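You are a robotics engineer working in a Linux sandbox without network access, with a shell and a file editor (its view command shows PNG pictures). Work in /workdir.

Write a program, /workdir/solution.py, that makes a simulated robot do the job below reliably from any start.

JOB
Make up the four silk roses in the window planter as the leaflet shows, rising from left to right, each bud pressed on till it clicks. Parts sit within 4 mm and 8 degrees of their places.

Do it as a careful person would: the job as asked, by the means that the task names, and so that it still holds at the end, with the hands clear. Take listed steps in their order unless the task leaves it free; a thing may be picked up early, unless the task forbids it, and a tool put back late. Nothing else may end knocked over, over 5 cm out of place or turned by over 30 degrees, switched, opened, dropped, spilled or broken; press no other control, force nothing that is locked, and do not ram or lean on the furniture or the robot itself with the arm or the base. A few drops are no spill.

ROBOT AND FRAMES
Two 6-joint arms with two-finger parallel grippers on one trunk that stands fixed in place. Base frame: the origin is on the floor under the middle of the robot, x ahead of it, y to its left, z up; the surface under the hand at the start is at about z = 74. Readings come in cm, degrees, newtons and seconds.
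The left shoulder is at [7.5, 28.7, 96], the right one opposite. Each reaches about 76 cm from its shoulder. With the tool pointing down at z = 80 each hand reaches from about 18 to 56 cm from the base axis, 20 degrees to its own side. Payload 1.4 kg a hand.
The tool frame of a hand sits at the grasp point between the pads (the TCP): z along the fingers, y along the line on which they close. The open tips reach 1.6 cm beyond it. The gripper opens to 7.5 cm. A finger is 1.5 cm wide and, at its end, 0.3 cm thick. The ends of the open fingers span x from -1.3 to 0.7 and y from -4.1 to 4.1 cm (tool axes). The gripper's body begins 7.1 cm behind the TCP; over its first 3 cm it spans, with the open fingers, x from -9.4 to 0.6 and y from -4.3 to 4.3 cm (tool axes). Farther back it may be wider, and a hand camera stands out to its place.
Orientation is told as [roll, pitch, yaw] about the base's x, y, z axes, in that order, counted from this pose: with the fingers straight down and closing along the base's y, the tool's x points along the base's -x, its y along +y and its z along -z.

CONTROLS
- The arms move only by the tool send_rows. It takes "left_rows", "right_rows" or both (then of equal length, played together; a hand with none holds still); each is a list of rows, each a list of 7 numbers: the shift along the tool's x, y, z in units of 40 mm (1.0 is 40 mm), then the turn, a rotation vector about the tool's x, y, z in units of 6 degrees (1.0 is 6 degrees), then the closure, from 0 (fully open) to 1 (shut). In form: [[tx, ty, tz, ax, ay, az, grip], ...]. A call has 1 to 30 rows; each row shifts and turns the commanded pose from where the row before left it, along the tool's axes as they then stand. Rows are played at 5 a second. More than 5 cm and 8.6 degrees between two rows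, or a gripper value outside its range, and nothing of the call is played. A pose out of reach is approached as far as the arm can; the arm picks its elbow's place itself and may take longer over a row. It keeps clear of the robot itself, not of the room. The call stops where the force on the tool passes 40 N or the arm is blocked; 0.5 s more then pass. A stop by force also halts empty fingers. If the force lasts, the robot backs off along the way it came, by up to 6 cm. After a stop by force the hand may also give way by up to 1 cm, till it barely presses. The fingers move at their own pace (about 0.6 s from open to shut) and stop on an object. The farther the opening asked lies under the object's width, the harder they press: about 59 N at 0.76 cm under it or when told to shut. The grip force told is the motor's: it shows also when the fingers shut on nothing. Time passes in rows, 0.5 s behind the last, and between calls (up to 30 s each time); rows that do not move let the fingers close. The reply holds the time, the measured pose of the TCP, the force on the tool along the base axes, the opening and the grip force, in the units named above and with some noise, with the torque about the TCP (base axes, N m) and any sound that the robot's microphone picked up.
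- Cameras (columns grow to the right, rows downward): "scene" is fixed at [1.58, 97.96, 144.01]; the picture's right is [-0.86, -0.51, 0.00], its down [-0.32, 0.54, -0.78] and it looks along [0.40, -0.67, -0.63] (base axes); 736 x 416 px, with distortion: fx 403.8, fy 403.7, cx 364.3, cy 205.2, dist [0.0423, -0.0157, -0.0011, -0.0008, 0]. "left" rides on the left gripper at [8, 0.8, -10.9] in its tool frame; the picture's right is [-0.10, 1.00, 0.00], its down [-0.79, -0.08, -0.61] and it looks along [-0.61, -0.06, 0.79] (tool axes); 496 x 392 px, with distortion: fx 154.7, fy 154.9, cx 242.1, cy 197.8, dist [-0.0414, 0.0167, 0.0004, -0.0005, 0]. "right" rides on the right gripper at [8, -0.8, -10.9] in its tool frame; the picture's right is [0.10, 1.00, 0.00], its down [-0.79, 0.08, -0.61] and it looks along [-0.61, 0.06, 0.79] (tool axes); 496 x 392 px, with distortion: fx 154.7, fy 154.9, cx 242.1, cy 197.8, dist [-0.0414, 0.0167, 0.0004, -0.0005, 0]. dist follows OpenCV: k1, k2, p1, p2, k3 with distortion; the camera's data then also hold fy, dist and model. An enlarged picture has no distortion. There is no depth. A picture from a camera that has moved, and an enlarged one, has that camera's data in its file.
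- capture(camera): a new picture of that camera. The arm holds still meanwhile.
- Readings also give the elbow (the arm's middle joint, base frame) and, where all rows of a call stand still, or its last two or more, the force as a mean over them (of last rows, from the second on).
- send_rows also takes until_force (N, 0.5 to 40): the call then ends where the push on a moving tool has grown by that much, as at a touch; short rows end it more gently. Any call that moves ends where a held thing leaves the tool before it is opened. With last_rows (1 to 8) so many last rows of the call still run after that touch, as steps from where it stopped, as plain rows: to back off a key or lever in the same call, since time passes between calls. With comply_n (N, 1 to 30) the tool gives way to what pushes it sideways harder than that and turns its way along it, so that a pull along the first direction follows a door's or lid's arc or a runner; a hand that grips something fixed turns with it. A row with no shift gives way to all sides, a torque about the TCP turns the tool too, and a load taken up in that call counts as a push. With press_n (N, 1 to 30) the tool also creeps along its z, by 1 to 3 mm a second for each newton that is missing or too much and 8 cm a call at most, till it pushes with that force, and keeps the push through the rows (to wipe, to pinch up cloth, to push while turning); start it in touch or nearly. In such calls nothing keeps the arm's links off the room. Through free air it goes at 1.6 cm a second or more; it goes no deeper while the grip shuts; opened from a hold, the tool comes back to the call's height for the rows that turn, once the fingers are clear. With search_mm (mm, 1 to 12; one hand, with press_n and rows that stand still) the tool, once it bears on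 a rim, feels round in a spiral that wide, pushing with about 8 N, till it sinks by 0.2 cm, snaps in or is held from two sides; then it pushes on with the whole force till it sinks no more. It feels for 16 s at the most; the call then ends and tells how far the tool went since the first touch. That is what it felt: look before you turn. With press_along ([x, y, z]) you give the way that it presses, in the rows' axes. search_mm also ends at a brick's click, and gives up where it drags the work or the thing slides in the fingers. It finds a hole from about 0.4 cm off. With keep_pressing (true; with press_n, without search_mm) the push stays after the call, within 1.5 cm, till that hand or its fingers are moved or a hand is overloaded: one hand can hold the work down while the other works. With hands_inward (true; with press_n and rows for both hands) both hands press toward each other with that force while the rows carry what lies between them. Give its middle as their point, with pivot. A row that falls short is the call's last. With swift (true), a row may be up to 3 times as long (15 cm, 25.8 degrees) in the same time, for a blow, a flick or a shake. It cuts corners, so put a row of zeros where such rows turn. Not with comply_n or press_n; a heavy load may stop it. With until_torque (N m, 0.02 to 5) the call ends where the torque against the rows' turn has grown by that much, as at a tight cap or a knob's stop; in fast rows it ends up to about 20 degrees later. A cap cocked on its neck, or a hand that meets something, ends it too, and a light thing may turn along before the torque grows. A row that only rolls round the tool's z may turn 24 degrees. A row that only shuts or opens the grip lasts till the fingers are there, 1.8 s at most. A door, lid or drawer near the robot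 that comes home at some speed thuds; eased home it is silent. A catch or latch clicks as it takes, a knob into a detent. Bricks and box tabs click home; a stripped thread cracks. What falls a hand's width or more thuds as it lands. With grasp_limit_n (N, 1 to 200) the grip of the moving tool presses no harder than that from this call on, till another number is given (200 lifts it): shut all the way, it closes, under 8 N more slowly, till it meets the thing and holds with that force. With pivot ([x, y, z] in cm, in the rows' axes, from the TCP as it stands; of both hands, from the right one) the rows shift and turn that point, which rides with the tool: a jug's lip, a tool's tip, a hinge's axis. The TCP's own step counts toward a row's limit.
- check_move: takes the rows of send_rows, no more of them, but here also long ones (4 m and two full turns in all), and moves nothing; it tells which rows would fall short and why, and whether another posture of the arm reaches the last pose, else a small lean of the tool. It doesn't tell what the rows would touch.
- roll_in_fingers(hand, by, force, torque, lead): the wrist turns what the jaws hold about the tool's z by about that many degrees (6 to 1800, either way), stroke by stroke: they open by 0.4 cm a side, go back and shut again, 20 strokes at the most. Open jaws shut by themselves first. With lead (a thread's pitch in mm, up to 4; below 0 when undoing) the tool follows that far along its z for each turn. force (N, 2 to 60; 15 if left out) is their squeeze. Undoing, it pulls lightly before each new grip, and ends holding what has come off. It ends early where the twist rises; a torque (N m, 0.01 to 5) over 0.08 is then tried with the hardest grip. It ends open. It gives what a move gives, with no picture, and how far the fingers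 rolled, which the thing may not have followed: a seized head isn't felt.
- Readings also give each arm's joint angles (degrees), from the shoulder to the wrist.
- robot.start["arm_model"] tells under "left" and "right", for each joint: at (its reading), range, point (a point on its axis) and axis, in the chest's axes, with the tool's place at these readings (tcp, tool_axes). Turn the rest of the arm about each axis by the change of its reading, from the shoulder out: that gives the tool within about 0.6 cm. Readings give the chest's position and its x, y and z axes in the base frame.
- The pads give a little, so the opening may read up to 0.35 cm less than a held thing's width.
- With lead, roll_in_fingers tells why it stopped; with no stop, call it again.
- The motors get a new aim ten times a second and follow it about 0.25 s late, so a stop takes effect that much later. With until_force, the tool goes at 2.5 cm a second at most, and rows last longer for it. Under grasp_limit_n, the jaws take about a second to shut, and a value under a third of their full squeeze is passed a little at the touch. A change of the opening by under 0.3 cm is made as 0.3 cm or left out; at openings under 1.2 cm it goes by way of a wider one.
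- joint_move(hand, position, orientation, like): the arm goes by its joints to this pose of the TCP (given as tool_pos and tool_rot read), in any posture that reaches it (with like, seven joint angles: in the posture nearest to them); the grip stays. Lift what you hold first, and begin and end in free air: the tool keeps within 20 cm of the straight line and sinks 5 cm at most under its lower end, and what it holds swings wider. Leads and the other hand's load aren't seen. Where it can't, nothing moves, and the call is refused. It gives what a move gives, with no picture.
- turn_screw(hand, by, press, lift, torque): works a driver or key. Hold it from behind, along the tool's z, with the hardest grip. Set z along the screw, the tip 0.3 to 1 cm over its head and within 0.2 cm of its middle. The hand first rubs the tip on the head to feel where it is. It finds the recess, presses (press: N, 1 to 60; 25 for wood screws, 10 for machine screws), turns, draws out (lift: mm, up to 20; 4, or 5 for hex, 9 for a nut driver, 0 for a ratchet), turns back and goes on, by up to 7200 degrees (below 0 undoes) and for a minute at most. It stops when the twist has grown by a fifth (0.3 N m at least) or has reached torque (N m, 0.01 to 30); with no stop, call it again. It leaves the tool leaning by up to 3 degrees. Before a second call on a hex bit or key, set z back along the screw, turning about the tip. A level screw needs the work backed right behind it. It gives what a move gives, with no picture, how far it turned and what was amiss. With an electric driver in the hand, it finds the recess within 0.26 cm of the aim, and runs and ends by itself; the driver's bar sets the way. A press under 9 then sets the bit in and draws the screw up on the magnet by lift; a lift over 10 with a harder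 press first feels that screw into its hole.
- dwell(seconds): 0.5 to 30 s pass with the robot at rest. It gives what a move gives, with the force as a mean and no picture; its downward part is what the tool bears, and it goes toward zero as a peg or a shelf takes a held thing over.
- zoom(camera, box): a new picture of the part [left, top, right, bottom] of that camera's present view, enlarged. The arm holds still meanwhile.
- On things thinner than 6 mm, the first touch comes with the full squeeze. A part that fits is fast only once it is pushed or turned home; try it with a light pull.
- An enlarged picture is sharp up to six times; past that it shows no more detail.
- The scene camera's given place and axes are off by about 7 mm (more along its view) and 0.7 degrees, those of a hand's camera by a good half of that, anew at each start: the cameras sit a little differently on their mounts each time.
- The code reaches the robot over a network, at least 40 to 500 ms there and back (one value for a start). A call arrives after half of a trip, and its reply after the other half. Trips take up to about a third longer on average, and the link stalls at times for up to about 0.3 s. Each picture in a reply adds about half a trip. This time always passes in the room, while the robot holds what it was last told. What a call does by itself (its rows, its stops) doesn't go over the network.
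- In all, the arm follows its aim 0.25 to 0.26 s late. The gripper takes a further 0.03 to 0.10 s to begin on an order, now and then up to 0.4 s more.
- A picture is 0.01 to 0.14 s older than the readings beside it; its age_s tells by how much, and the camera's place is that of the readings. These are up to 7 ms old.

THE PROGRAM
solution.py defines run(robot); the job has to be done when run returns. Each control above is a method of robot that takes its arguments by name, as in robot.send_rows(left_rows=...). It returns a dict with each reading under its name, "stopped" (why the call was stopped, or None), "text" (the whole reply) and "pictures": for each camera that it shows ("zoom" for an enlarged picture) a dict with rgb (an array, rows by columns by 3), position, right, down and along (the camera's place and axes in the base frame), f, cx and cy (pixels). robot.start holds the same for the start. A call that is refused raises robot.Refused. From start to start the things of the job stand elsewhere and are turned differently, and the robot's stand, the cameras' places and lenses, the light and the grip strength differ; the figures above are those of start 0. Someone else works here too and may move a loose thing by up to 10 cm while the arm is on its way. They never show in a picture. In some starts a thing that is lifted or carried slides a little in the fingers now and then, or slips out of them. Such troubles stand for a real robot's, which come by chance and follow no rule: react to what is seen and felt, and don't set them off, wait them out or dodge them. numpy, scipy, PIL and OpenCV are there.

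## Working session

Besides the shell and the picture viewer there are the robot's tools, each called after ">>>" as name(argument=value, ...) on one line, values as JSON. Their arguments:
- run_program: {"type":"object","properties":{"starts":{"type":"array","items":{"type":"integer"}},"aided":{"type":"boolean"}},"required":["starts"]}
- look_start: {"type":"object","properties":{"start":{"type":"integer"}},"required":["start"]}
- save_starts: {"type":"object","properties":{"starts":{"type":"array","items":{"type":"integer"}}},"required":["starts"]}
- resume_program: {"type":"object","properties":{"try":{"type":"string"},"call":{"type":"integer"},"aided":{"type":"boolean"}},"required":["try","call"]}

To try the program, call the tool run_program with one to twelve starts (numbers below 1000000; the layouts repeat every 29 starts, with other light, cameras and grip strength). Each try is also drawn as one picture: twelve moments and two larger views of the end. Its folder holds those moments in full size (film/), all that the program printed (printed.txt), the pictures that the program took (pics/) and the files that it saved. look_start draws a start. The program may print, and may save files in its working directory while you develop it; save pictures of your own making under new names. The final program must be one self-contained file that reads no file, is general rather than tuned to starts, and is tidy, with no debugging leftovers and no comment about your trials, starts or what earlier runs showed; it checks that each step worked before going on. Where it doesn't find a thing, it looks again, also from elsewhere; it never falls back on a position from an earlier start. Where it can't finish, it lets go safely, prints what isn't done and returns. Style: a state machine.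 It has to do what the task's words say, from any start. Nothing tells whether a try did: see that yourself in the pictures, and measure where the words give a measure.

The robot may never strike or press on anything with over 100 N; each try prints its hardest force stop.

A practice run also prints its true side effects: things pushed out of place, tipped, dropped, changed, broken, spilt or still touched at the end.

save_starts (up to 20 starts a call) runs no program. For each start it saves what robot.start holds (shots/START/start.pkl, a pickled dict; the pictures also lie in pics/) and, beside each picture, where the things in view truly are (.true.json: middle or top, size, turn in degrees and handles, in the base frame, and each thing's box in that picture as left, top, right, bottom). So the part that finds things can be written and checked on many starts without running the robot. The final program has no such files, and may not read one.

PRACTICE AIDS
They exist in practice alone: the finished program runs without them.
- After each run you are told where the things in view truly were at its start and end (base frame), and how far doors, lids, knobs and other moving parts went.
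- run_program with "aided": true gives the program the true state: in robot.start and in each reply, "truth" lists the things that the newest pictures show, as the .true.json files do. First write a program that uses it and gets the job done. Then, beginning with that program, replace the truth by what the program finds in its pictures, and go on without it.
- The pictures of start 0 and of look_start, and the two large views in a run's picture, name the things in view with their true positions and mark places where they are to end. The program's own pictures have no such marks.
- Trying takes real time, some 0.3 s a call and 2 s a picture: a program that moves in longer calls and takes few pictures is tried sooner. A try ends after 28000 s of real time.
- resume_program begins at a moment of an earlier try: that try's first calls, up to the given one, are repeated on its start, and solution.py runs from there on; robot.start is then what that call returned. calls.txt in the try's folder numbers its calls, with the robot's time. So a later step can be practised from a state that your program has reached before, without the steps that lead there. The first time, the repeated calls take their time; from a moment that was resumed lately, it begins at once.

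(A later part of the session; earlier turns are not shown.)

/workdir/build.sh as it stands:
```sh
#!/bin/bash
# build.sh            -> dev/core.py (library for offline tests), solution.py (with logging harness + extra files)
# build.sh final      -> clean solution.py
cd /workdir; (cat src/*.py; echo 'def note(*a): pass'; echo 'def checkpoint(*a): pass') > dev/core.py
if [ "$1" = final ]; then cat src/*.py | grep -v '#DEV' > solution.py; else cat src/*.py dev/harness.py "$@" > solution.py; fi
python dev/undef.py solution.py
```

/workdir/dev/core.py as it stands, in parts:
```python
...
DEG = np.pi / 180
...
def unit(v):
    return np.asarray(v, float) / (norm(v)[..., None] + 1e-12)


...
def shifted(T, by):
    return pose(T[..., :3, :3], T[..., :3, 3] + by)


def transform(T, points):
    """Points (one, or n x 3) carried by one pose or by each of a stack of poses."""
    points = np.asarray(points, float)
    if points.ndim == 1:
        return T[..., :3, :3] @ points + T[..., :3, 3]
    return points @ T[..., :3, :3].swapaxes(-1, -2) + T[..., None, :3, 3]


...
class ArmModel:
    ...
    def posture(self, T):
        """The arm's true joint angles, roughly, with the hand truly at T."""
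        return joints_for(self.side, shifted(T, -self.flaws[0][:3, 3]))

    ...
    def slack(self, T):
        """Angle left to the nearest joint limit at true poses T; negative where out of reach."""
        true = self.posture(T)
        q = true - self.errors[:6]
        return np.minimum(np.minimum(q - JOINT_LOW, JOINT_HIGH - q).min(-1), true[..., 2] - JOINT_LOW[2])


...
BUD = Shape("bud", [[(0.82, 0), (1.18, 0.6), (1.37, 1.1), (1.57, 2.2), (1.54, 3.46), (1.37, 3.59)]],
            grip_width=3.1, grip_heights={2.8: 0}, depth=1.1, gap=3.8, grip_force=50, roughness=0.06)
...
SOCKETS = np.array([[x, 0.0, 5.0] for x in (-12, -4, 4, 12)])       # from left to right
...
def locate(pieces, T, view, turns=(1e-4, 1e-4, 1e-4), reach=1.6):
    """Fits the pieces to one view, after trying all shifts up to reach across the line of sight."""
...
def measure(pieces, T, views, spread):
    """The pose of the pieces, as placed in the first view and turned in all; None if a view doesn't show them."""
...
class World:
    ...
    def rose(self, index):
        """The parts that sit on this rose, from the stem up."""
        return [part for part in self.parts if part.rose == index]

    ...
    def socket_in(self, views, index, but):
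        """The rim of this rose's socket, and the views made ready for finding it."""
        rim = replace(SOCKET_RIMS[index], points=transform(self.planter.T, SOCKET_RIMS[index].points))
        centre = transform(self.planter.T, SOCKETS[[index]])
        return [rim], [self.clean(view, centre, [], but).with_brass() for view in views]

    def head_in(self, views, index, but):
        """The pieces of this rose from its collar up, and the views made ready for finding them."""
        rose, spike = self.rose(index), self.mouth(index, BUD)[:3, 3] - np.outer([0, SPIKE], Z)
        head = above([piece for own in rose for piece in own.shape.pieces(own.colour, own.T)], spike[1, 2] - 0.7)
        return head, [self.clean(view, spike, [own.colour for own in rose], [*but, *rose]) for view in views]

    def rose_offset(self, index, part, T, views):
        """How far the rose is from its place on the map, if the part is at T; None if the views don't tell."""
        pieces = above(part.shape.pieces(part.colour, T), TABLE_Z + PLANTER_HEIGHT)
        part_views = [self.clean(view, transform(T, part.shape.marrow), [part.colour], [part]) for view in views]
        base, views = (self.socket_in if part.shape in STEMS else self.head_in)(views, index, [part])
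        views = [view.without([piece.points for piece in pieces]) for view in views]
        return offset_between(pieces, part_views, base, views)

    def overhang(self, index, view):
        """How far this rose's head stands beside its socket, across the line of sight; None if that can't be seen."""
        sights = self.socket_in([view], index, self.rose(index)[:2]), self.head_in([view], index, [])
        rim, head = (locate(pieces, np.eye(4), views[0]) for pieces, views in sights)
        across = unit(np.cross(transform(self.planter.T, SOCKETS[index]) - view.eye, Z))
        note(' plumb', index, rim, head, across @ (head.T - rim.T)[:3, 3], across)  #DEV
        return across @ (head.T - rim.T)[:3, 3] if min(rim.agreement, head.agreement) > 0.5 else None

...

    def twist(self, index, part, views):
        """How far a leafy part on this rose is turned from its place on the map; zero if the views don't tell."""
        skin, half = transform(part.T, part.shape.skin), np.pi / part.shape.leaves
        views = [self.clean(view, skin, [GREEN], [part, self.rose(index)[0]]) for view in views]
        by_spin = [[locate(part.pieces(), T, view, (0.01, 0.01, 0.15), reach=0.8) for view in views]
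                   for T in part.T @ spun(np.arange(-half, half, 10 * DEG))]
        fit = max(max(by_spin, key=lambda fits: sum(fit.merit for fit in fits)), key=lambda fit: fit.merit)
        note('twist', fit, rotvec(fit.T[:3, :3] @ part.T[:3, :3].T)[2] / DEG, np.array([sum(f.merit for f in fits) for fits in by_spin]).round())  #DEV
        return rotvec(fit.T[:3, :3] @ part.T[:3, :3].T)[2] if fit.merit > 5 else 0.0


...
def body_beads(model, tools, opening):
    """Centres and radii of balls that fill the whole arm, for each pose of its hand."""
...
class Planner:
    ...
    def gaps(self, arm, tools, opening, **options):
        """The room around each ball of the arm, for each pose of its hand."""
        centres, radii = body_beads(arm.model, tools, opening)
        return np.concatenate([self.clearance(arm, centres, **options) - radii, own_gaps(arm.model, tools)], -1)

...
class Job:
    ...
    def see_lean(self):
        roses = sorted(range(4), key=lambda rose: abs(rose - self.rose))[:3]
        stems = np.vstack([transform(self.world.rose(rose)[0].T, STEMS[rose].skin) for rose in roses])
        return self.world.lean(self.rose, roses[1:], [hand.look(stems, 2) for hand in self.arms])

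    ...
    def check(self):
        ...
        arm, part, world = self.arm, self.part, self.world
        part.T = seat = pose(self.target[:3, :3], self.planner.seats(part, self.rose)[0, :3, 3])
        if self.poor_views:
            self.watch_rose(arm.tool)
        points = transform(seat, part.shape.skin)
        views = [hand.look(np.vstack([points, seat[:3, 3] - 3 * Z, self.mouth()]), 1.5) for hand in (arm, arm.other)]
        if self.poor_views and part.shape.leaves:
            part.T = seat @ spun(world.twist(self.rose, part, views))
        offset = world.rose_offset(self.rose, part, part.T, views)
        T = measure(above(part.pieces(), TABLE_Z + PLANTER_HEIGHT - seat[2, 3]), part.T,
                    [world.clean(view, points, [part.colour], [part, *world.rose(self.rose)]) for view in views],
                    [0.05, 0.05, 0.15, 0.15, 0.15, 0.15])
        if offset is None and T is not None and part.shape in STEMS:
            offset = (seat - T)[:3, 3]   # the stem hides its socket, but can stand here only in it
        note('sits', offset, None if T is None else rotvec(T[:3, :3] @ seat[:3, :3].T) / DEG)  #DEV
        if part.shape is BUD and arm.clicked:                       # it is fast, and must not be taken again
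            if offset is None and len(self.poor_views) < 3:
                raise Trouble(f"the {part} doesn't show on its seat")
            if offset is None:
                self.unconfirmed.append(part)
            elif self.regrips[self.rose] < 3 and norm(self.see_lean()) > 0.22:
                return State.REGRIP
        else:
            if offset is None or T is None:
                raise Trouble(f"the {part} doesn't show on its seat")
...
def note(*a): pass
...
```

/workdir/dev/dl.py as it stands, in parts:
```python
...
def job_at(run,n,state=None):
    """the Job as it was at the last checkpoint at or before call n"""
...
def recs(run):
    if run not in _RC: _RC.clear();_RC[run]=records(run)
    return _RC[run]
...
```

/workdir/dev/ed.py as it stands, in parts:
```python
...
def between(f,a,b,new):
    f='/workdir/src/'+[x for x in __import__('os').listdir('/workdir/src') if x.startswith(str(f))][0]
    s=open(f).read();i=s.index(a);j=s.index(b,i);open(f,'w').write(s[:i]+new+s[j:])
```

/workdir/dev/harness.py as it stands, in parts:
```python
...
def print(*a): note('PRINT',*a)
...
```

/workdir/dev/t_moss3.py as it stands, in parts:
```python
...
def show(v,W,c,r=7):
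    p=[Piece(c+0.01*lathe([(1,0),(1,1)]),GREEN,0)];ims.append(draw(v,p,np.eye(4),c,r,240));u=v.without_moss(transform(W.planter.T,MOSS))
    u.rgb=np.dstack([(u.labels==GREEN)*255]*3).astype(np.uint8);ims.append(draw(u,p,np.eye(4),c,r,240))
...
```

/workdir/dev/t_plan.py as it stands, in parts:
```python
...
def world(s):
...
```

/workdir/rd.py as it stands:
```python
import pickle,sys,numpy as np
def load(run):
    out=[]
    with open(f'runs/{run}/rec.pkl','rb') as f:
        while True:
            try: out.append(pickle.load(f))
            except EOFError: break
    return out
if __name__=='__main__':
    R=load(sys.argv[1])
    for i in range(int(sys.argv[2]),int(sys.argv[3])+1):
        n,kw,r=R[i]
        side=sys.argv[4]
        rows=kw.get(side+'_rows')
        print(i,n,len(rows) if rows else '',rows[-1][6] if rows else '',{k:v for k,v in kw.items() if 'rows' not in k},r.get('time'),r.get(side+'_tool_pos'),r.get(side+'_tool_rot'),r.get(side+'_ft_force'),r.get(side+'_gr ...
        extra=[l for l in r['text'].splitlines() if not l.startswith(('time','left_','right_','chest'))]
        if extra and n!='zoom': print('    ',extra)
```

```bash
cd /workdir; cp -r src dev/src_029; python - <<'E'
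import sys;sys.path.insert(0,'dev');from ed import *
between(50,"    def overhang(self, index, view):","    def twist(self, index, part, views):",'''    def socket_and_head(self, index, view):
        """How far this rose's socket and its head show from their places on the map; NaN for what doesn't show."""
        sights = self.socket_in([view], index, self.rose(index)[:2]), self.head_in([view], index, [])
        fits = [locate(pieces, np.eye(4), views[0]) for pieces, views in sights]
        return np.array([fit.T[:3, 3] * (1 if fit.agreement > 0.5 else np.nan) for fit in fits])

    def lean(self, roses, views):
        """How far the head of the first of these roses is out of plumb, as far as the views tell.

        The others show a camera's own tilt; where the socket is hidden, their heads stand in for it.
        """
        directions, offsets = [*0.25 * np.eye(3)], [0, 0, 0]
        for view in views:
            across = unit(np.cross(transform(self.planter.T, SOCKETS[roses]) - view.eye, Z))
            sockets, heads = np.array([self.socket_and_head(rose, view) @ way for rose, way in zip(roses, across)]).T
            note(' plumb', roses, sockets, heads, across[0])  #DEV
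            plumb = sockets[0] + np.r_[0, (heads - sockets)[1:]]
            if np.isnan(sockets[0]):
                plumb = heads[1:][across[1:] @ across[0] > 0.88]
            if np.isfinite(heads[0] - plumb).any():
                directions.append(across[0])
                offsets.append(np.nanmedian(heads[0] - plumb))
        note('lean', roses[0], np.linalg.lstsq(directions, offsets, rcond=None)[0], np.array(offsets[3:]))  #DEV
        return np.linalg.lstsq(directions, offsets, rcond=None)[0]

''')
sub(80,"self.world.lean(self.rose, roses[1:], [","self.world.lean(roses, [")
sub(80,"""        offset = world.rose_offset(self.rose, part, part.T, views)
        T = measure(above""","""        fast = part.shape is BUD and arm.clicked                    # then it must not be taken again
        offset = world.rose_offset(self.rose, part, part.T, views[1:] if fast else views)
        T = measure(above""")
sub(80,"""        if part.shape is BUD and arm.clicked:                       # it is fast, and must not be taken again
""","""        if fast:
""")
E
./build.sh; cd dev; timeout 550 python t_smoke.py 024_start56 | grep -v "^   " | tail -30
```

```text
CHOOSE 83 State.PICK
CHOOSE 800 State.PICK
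PICK 83 trouble the short stem is no longer where it was
PICK 732 trouble the pink bud is no longer where it was
CARRY 93 State.AIM
CARRY 776 State.AIM
AIM 98 State.THREAD
AIM 781 State.THREAD
THREAD 103 State.RELEASE
THREAD 786 State.PRESS
PRESS 703 State.STRAIGHTEN
PRESS 788 State.STRAIGHTEN
RELEASE 795 State.RELEASE
RELEASE 107 State.CHECK
RELEASE 795 State.CHECK
CHECK 110 State.CHOOSE
CHECK 798 State.CHOOSE
CHECK 798 State.STRAIGHTEN
SET_DOWN 340 trouble the leaf sprig has not stayed as it was set down
SET_DOWN 340 trouble the leaf sprig has not stayed as it was set down
RECOVER 349 State.SEARCH
RECOVER 349 State.SEARCH
```

```bash
cd /workdir; grep -n "STOP" runs/029_start136/log.txt | cut -c1-330; n=$(grep -n "STOP" runs/029_start136/log.txt | head -1 | cut -d: -f1); sed -n "$((n-14)),$((n+30))p" runs/029_start136/log.txt | cut -c1-200; grep -n "DECK\b" src/*.py | head; grep -c STOP runs/02[2479]_*/log.txt | grep -v ":0"
```

```text
613:STOP time: 1201.0
viewpoint left 7.02 [ -4.84 -17.5   16.73]
viewpoint left 7.74 [-13.92  -0.94  20.3 ]
viewpoint left 7.64 [10.56 13.55 19.94]
best calyx <0.80 9.2/10.9 7.8/9.5 10.4/13.7 9.8/11.8 d0.03 #280> [33.42 35.8  74.85] 0.02
found calyx [33.42 35.8  74.85] 178.14 <0.80 9.2/10.9 7.8/9.5 10.4/13.7 9.8/11.8 d0.03 #280>
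== CHOOSE call 480 t 1144 cpu 189 done 11
choose calyx [33.42 35.8  74.85] tilt 178.14 left 46.24
== PICK call 480 t 1144 cpu 229 done 11
planter there <0.89 8.5/9.1 d0.05 #281>
confirm <0.94 13.8/14.2 d0.16 #282> [0.06 0.29 0.01]
poise [ 0.13 -0.02  0.32]
poise [ 0.18 -0.1   0.26]
poise [ 0.17 -0.06  0.24]
confirm <0.93 13.7/14.1 d0.15 #283> [ 0.08 -0.04  0.  ]
STOP time: 1201.0
left_tool_pos: [32.81, 36.56, 80.38]
left_tool_rot: [-0.2, 46.2, 141.4]
left_ft_force: [0.9, 1.7, -1.2]
left_wrist_torque: [-0.04, -0.03, -0.01]
left_gripper_width: 5.04
left_finger_force: 0.2
left_joint angles: [-46.7, 24.8, 0.0, 150.2, -0.2, 44.
PRINT pick: the left arm was stopped: stopped in row 11 (left hand): the force on the tool passed its limit at 40 N (the readings are from after the stop); the commanded pose is now the measured one
== RECOVER call 489 t 1201 cpu 230 done 11
planter there <0.86 7.8/8.6 d0.04 #284>
planter there <0.00 0.0/0.0 d0.15 #285>
== CHOOSE call 494 t 1205 cpu 230 done 11
choose calyx [33.57 36.05 74.87] tilt 178.86 left 48.88
== PICK call 494 t 1205 cpu 270 done 11
planter there <0.84 7.7/8.6 d0.05 #286>
confirm <0.93 13.6/14.1 d0.16 #287> [-0.03 -0.12  0.01]
poise [-0.01  0.22 -0.14]
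poise [ 0.02  0.12 -0.08]
confirm <0.95 13.7/14.0 d0.15 #288> [0.   0.18 0.01]
confirm <0.90 13.4/14.4 d0.15 #289> [0.03 0.06 0.01]
at grasp [-0.04  0.06  0.18]
gripped 1.69 [-0.01 -0.26 -0.05]
 see <0.78 6.6/7.9 d0.14 #290> [ 0.18  0.11 -0.01]
 measure <0.78 6.6/7.9 d0.14 #291>
hold [ 1.17 -1.05 -0.4 ] at [-0.44  0.06  1.98] 1.69
== CARRY call 505 t 1256 cpu 270 done 11
carry False [41.8  -8.24 75.7 ] [ 0.31 -0.95  0.02] [-41.25  44.07 112.75 -30.11  25.43  20.1 ]
== SET_DOWN call 507 t 1298 cpu 311 done 11
poise [ 0.13  0.29 -0.62]
poise [0.04 0.03 0.04]
src/50_world.py:52:DECK = Block(np.eye(4), [-20, -42.4, 79.5], [15.5, 42.4, 85])
src/50_world.py:54:ROBOT_BLOCKS = [DECK, Block(np.eye(4), [-12, -6, 0], [4, 6, 200]),
src/60_arm.py:25:    away = np.clip(DECK.high[0] + 6.5 - tools[..., 0, 3:], 0, np.maximum(0.8 * (height - 1.2), 0))
runs/024_start37/log.txt:2
runs/024_start55/log.txt:20
runs/029_start129/log.txt:1
runs/029_start136/log.txt:1
```

```bash
cd /workdir; grep -n "^==\|^choose\|PRINT\|^carry\|SOUND\|slipped\|gripped" runs/029_start136/log.txt | sed -n '/call 41[0-9] /,/call 560 /p' | cut -c1-170 | head -70; python rd.py 029_start136 487 490 left; sed -n 45,56p src/50_world.py; grep -n -A8 "STOP" runs/029_start129/log.txt | cut -c1-250
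```

```text
511:== AIM call 413 t 959 cpu 127 done 9
521:== THREAD call 416 t 963 cpu 128 done 9
526:== RELEASE call 420 t 971 cpu 128 done 9
527:== CHECK call 423 t 976 cpu 128 done 9
535:== CHOOSE call 425 t 976 cpu 128 done 10
536:choose calyx [19.6  40.1  74.92] tilt 0.00 left 8.71
537:== PICK call 425 t 976 cpu 139 done 10
544:gripped 3.20 [ 0.09 -0.01  0.08]
548:== CARRY call 436 t 1011 cpu 139 done 10
549:carry True [39.89 24.51 89.22] [0. 0. 1.] [  2.74  15.28 104.94  56.97  11.36 -87.59]
553:== AIM call 440 t 1033 cpu 145 done 10
563:== THREAD call 443 t 1037 cpu 145 done 10
568:== RELEASE call 447 t 1045 cpu 145 done 10
569:== CHECK call 450 t 1050 cpu 145 done 10
577:== CHOOSE call 452 t 1050 cpu 146 done 11
578:choose calyx [29.74 37.16 76.17] tilt 101.14 left 35.49
579:== PICK call 452 t 1050 cpu 186 done 11
592:gripped 0.00 [0.31 0.07 0.17]
593:PRINT pick: the fingers have missed the calyx
594:== RECOVER call 467 t 1120 cpu 186 done 11
597:== SEARCH call 472 t 1124 cpu 186 done 11
604:== CHOOSE call 480 t 1144 cpu 189 done 11
605:choose calyx [33.42 35.8  74.85] tilt 178.14 left 46.24
606:== PICK call 480 t 1144 cpu 229 done 11
621:PRINT pick: the left arm was stopped: stopped in row 11 (left hand): the force on the tool passed its limit at 40 N (the readings are from after the stop); the comman
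622:== RECOVER call 489 t 1201 cpu 230 done 11
625:== CHOOSE call 494 t 1205 cpu 230 done 11
626:choose calyx [33.57 36.05 74.87] tilt 178.86 left 48.88
627:== PICK call 494 t 1205 cpu 270 done 11
635:gripped 1.69 [-0.01 -0.26 -0.05]
639:== CARRY call 505 t 1256 cpu 270 done 11
640:carry False [41.8  -8.24 75.7 ] [ 0.31 -0.95  0.02] [-41.25  44.07 112.75 -30.11  25.43  20.1 ]
641:== SET_DOWN call 507 t 1298 cpu 311 done 11
647:PRINT set_down: the calyx has not stayed as it was set down
648:== RECOVER call 515 t 1314 cpu 311 done 11
651:== SEARCH call 519 t 1317 cpu 311 done 11
658:== CHOOSE call 529 t 1350 cpu 315 done 11
659:choose calyx [42.84 -8.63 74.86] tilt 51.77 right 6.03
660:== PICK call 529 t 1350 cpu 315 done 11
668:gripped 3.30 [-0.06 -0.07  0.35]
672:== CARRY call 541 t 1378 cpu 316 done 11
673:carry True [39.9  16.51 91.22] [0. 0. 1.] [52.93 34.78 81.79 14.77 -0.16  2.11]
677:== AIM call 545 t 1396 cpu 316 done 11
689:== THREAD call 550 t 1407 cpu 317 done 11
695:== RELEASE call 555 t 1418 cpu 317 done 11
696:== CHECK call 558 t 1423 cpu 317 done 11
704:== CHOOSE call 560 t 1423 cpu 317 done 12
487 send_rows 13 0.34666666666666657 {} 1197.7 [32.89, 36.86, 80.68] [-1.5, 39.8, 140.2] [-1.6, -0.7, 3.9] 5.04 0.1 [-44.4, 19.3, 0.0, 149.8, 4.2, 50.7, 98.8]
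     ["left joints allow a turn about the tool's z of: [230.0, -10.0]"]
488 zoom   {'camera': 'left', 'box': [202, 158, 284, 223]} None None None None None None None
489 send_rows 13 0.34666666666666657 {} 1201.0 [32.81, 36.56, 80.38] [-0.2, 46.2, 141.4] [0.9, 1.7, -1.2] 5.04 0.2 [-46.7, 24.8, 0.0, 150.2, -0.2, 44.0, 97.1]
     ["left joints allow a turn about the tool's z of: [230.0, -10.0]", 'stops so far: 1, the hardest at 40 N', 'stopped in row 11 (left hand): the force on the tool passed its limit at 40 N (the readings are from after the stop); the commanded pose is now the measured one']
490 send_rows 2 0.32799999999999996 {} 1202.2 [32.81, 36.58, 80.36] [-0.3, 46.2, 141.4] [0.5, 2.0, -0.4] 5.04 0.0 [-46.7, 24.8, 0.0, 150.2, -0.3, 44.1, 97.1]
     ["left joints allow a turn about the tool's z of: [230.0, -10.0]", 'stops so far: 1, the hardest at 40 N']

STANDING = [1e-4, 1e-4, 0.3, 0.6, 0.6, 0.3]                        # spreads for fit_outline
ON_TABLE = [1e-4, 1e-4, 0.05, 0.6, 0.6, 0.05]
LEANING = [1.5 * DEG, 1.5 * DEG, 1e-4, 0.5, 0.5, 0.15]
ANYHOW = [0.4, 0.4, 0.4, 0.6, 0.6, 0.6]
RESTARTS = [about(axis, angle * DEG) for angle in (180, 90, -90, 30, -30, 180) for axis in range(3)]
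# The robot's deck, which overhangs the table's edge, its mast and the columns under its shoulders.
DECK = Block(np.eye(4), [-20, -42.4, 79.5], [15.5, 42.4, 85])
DECK_SHADE = Block(np.eye(4), [-20, -43.6, 80], [16.7, 43.6, 86.2])  # all that it hides, with its trim
ROBOT_BLOCKS = [DECK, Block(np.eye(4), [-12, -6, 0], [4, 6, 200]),
                *(Block(pose(np.eye(3), top), [-5.6, -5.6, -20], [5.6, 5.6, 5.6], 5.6) for top in SHOULDER.values())]

625:STOP time: 1014.6
626-left_tool_pos: [38.65, 15.65, 96.8]
627-left_tool_rot: [-6.6, -8.8, 1.9]
628-left_ft_force: [0.5, 0.0, 0.7]
629-left_wrist_torque: [0.01, -0.05, -0.03]
630-left_gripper_width: 1.22
631-left_finger_force: 0.1
632-left_joint angles: [19.8, 17.7, 0.0, 86.3, 65.5, 87.1, 21.5
633-SOUND heard: thud
```

```bash
cd /workdir; sed -n 578,593p runs/029_start136/log.txt | cut -c1-170;  sed -n 600,640p runs/029_start129/log.txt | cut -c1-200; ls runs/029_start136/pics | tail -3; cd dev; python - <<'E'
from dl import *
job=job_at('029_start136',489);a=job.arm;w=job.world
print(w.planter.T[:3,3],w.rack.T[:3,3],[t.T[:3,3] for t in w.trays])
for dz in (0,-1,-2,-3):
    T=shifted(a.tool,dz*Z);g=job.planner.gaps(a,T,a.opening);c,r=body_beads(a.model,T,a.opening);k=np.argsort(g)[:4];print(dz,T[:3,3],[(i,g[i].round(2),c[min(i,len(c)-1)]) for i in k])
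T=job.part.T@job.grasp;g=job.planner.gaps(a,T,a.opening);c,r=body_beads(a.model,T,a.opening);k=np.argsort(g)[:8];print(T[:3,3],[(i,g[i].round(2),c[min(i,len(c)-1)]) for i in k], a.model.slack(T)/DEG)
print(a.model.posture(T)/DEG)
R=recs('029_start136')
cv2.imwrite('/workdir/pics/m.png',np.hstack([R[n][2]['pictures']['zoom']['rgb'][...,::-1] for n in range(472,489) if R[n][0]=='zoom'][:4]))
E
```

```text
choose calyx [29.74 37.16 76.17] tilt 101.14 left 35.49
== PICK call 452 t 1050 cpu 186 done 11
planter there <0.83 4.8/5.2 d0.09 #272>
confirm <0.87 10.7/11.8 d0.17 #273> [0.18 0.13 0.02]
poise [-0.    0.02  0.03]
confirm <0.85 10.7/12.0 d0.17 #274> [ 0.02  0.02 -0.  ]
confirm <0.83 10.9/12.7 d0.18 #275> [ 0.06  0.05 -0.06]
at grasp [0.01 0.12 0.61]
poise [ 0.02  0.08 -0.06]
confirm <0.83 10.9/12.7 d0.18 #276> [ 0.04 -0.04 -0.03]
at grasp [-0.03  0.11  0.6 ]
poise [ 0.06  0.11 -0.04]
confirm <0.82 10.9/12.8 d0.18 #277> [ 0.06 -0.03  0.01]
at grasp [0.03 0.1  0.58]
gripped 0.00 [0.31 0.07 0.17]
PRINT pick: the fingers have missed the calyx
aim off [0.08 0.01 0.17] 5.79
poise [ 0.02  0.06 -0.04]
 see <0.63 4.5/6.6 d0.14 #297> [-0.05  0.09 -0.05]
 see <0.71 1.8/2.0 d0.15 #298> [0.02 0.01 0.07]
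 measure <0.65 4.2/6.7 1.7/2.1 d0.03 #299>
hold [-0.29  0.14 -0.49] at [-0.02  0.3   0.75] 3.12
 pair <0.62 4.3/6.5 d0.14 #300> <0.73 11.1/14.8 d0.14 #301> [-0.   -0.02 -0.05] [0.1  0.13 0.03] sight [ -2.69   3.63 -22.13]
 pair <0.68 1.7/2.1 d0.15 #302> <0.92 10.2/10.6 d0.15 #303> [0.01 0.02 0.07] [-0.19  0.2   0.04] sight [ 17.95  15.26 -14.81]
 offset [-0.02  0.32 -0.2 ] res 0.05
aim off [-0.   -0.07 -0.  ] 0.21
poise [ 0.01 -0.    0.14]
poise [-0.09  0.07  0.05]
poise [ 0.06 -0.01 -0.03]
== THREAD call 463 t 957 cpu 124 done 10
thread -0.70 [ 0.07 -0.08  0.08] [1.3 1.  0.4]
thread -1.30 [ 0.24 -0.23  0.55] [0.8 0.6 1.8]
 tremble [ 0.29 -0.09  0.56] [3.3 0.2 1.4]
thread -2.20 [ 0.41 -0.38  1.34] [5.2 0.4 6.5]
 tremble [ 0.37 -0.31  1.23] [-2.9  0.3  0.8]
PRINT thread: the calyx is caught 2.4 cm above its seat
== RECOVER call 468 t 970 cpu 124 done 10
planter there <0.73 1.3/1.3 d0.15 #304>
planter there <0.92 8.8/9.1 d0.10 #305>
== CARRY call 473 t 973 cpu 125 done 10
carry False [37.62 21.   74.31] [0. 0. 1.] [-32.14  38.55 113.18  32.45 -17.69  62.78]
STOP time: 1014.6
left_tool_pos: [38.65, 15.65, 96.8]
left_tool_rot: [-6.6, -8.8, 1.9]
left_ft_force: [0.5, 0.0, 0.7]
left_wrist_torque: [0.01, -0.05, -0.03]
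left_gripper_width: 1.22
left_finger_force: 0.1
left_joint angles: [19.8, 17.7, 0.0, 86.3, 65.5, 87.1, 21.5
SOUND heard: thud
PRINT carry: the left arm was stopped: stopped in row 22 (left hand): the held thing left the tool; the commanded pose is now the measured one
== RECOVER call 475 t 1015 cpu 185 done 10
planter there <0.90 9.1/9.6 d0.07 #306>
planter there <0.00 0.0/0.0 d0.15 #307>
== SEARCH call 480 t 1018 cpu 185 done 10
viewpoint left 7.01 [-18.31   1.97  16.22]
viewpoint right 7.12 [  0.27 -20.2   16.43]
968_zoom.png
969_zoom.json
969_zoom.png
[39.89 28.51 74.02] [43.25 60.5  74.  ] [array([26.64, 29.98, 73.84]), array([29.83, -3.24, 73.95]), array([32.15, 62.92, 73.95])]
0 [33.16 36.24 79.68] [(np.int64(4), np.float64(-0.1), array([35.83, 37.49, 78.84])), (np.int64(10), np.float64(0.14), array([35.54, 37.84, 79.17])), (np.int64(2), np.float64(0.18), array([35.55, 37.7 , 78.5 ])), (np.int64(0), np.float64(0.46), array([35.27, 37.9 , 78.16]))]
-1 [33.16 36.24 78.68] [(np.int64(4), np.float64(-0.1), array([35.83, 37.49, 77.84])), (np.int64(10), np.float64(0.11), array([35.54, 37.84, 78.17])), (np.int64(2), np.float64(0.18), array([35.55, 37.7 , 77.5 ])), (np.int64(16), np.float64(0.37), array([35.17, 38.29, 78.59]))]
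-2 [33.16 36.24 77.68] [(np.int64(37), np.float64(-0.14), array([23.41, 39.15, 75.84])), (np.int64(4), np.float64(-0.1), array([35.83, 37.49, 76.84])), (np.int64(10), np.float64(0.11), array([35.54, 37.84, 77.17])), (np.int64(2), np.float64(0.18), array([35.55, 37.7 , 76.5 ]))]
-3 [33.16 36.24 76.68] [(np.int64(36), np.float64(-0.61), array([27.94, 44.91, 74.54])), (np.int64(37), np.float64(-0.53), array([23.41, 39.15, 74.84])), (np.int64(31), np.float64(-0.22), array([26.53, 37.11, 75.67])), (np.int64(4), np.float64(-0.1), array([35.83, 37.49, 75.84]))]
[33.01 36.49 76.2 ] [(np.int64(37), np.float64(-0.08), array([23.1 , 39.37, 75.57])), (np.int64(31), np.float64(0.0), array([26.31, 37.32, 75.89])), (np.int64(19), np.float64(0.09), array([29.5 , 35.38, 75.53])), (np.int64(25), np.float64(0.13), array([28.23, 36.14, 75.81])), (np.int64(4), np.float64(0.15), array([35.58, 37.88, 75.25])), (np.int64(36), np.float64(0.3), array([27.52, 45.22, 75.45])), (np.int64(10), np.float64(0.33), array([35.32, 38.19, 75.64])), (np.int64(2), np.float64(0.46), array([35.27, 38.11, 74.96]))] 17.573807125567285
[  44.07   28.96  150.79   -5.39   36.27 -101.06]
```

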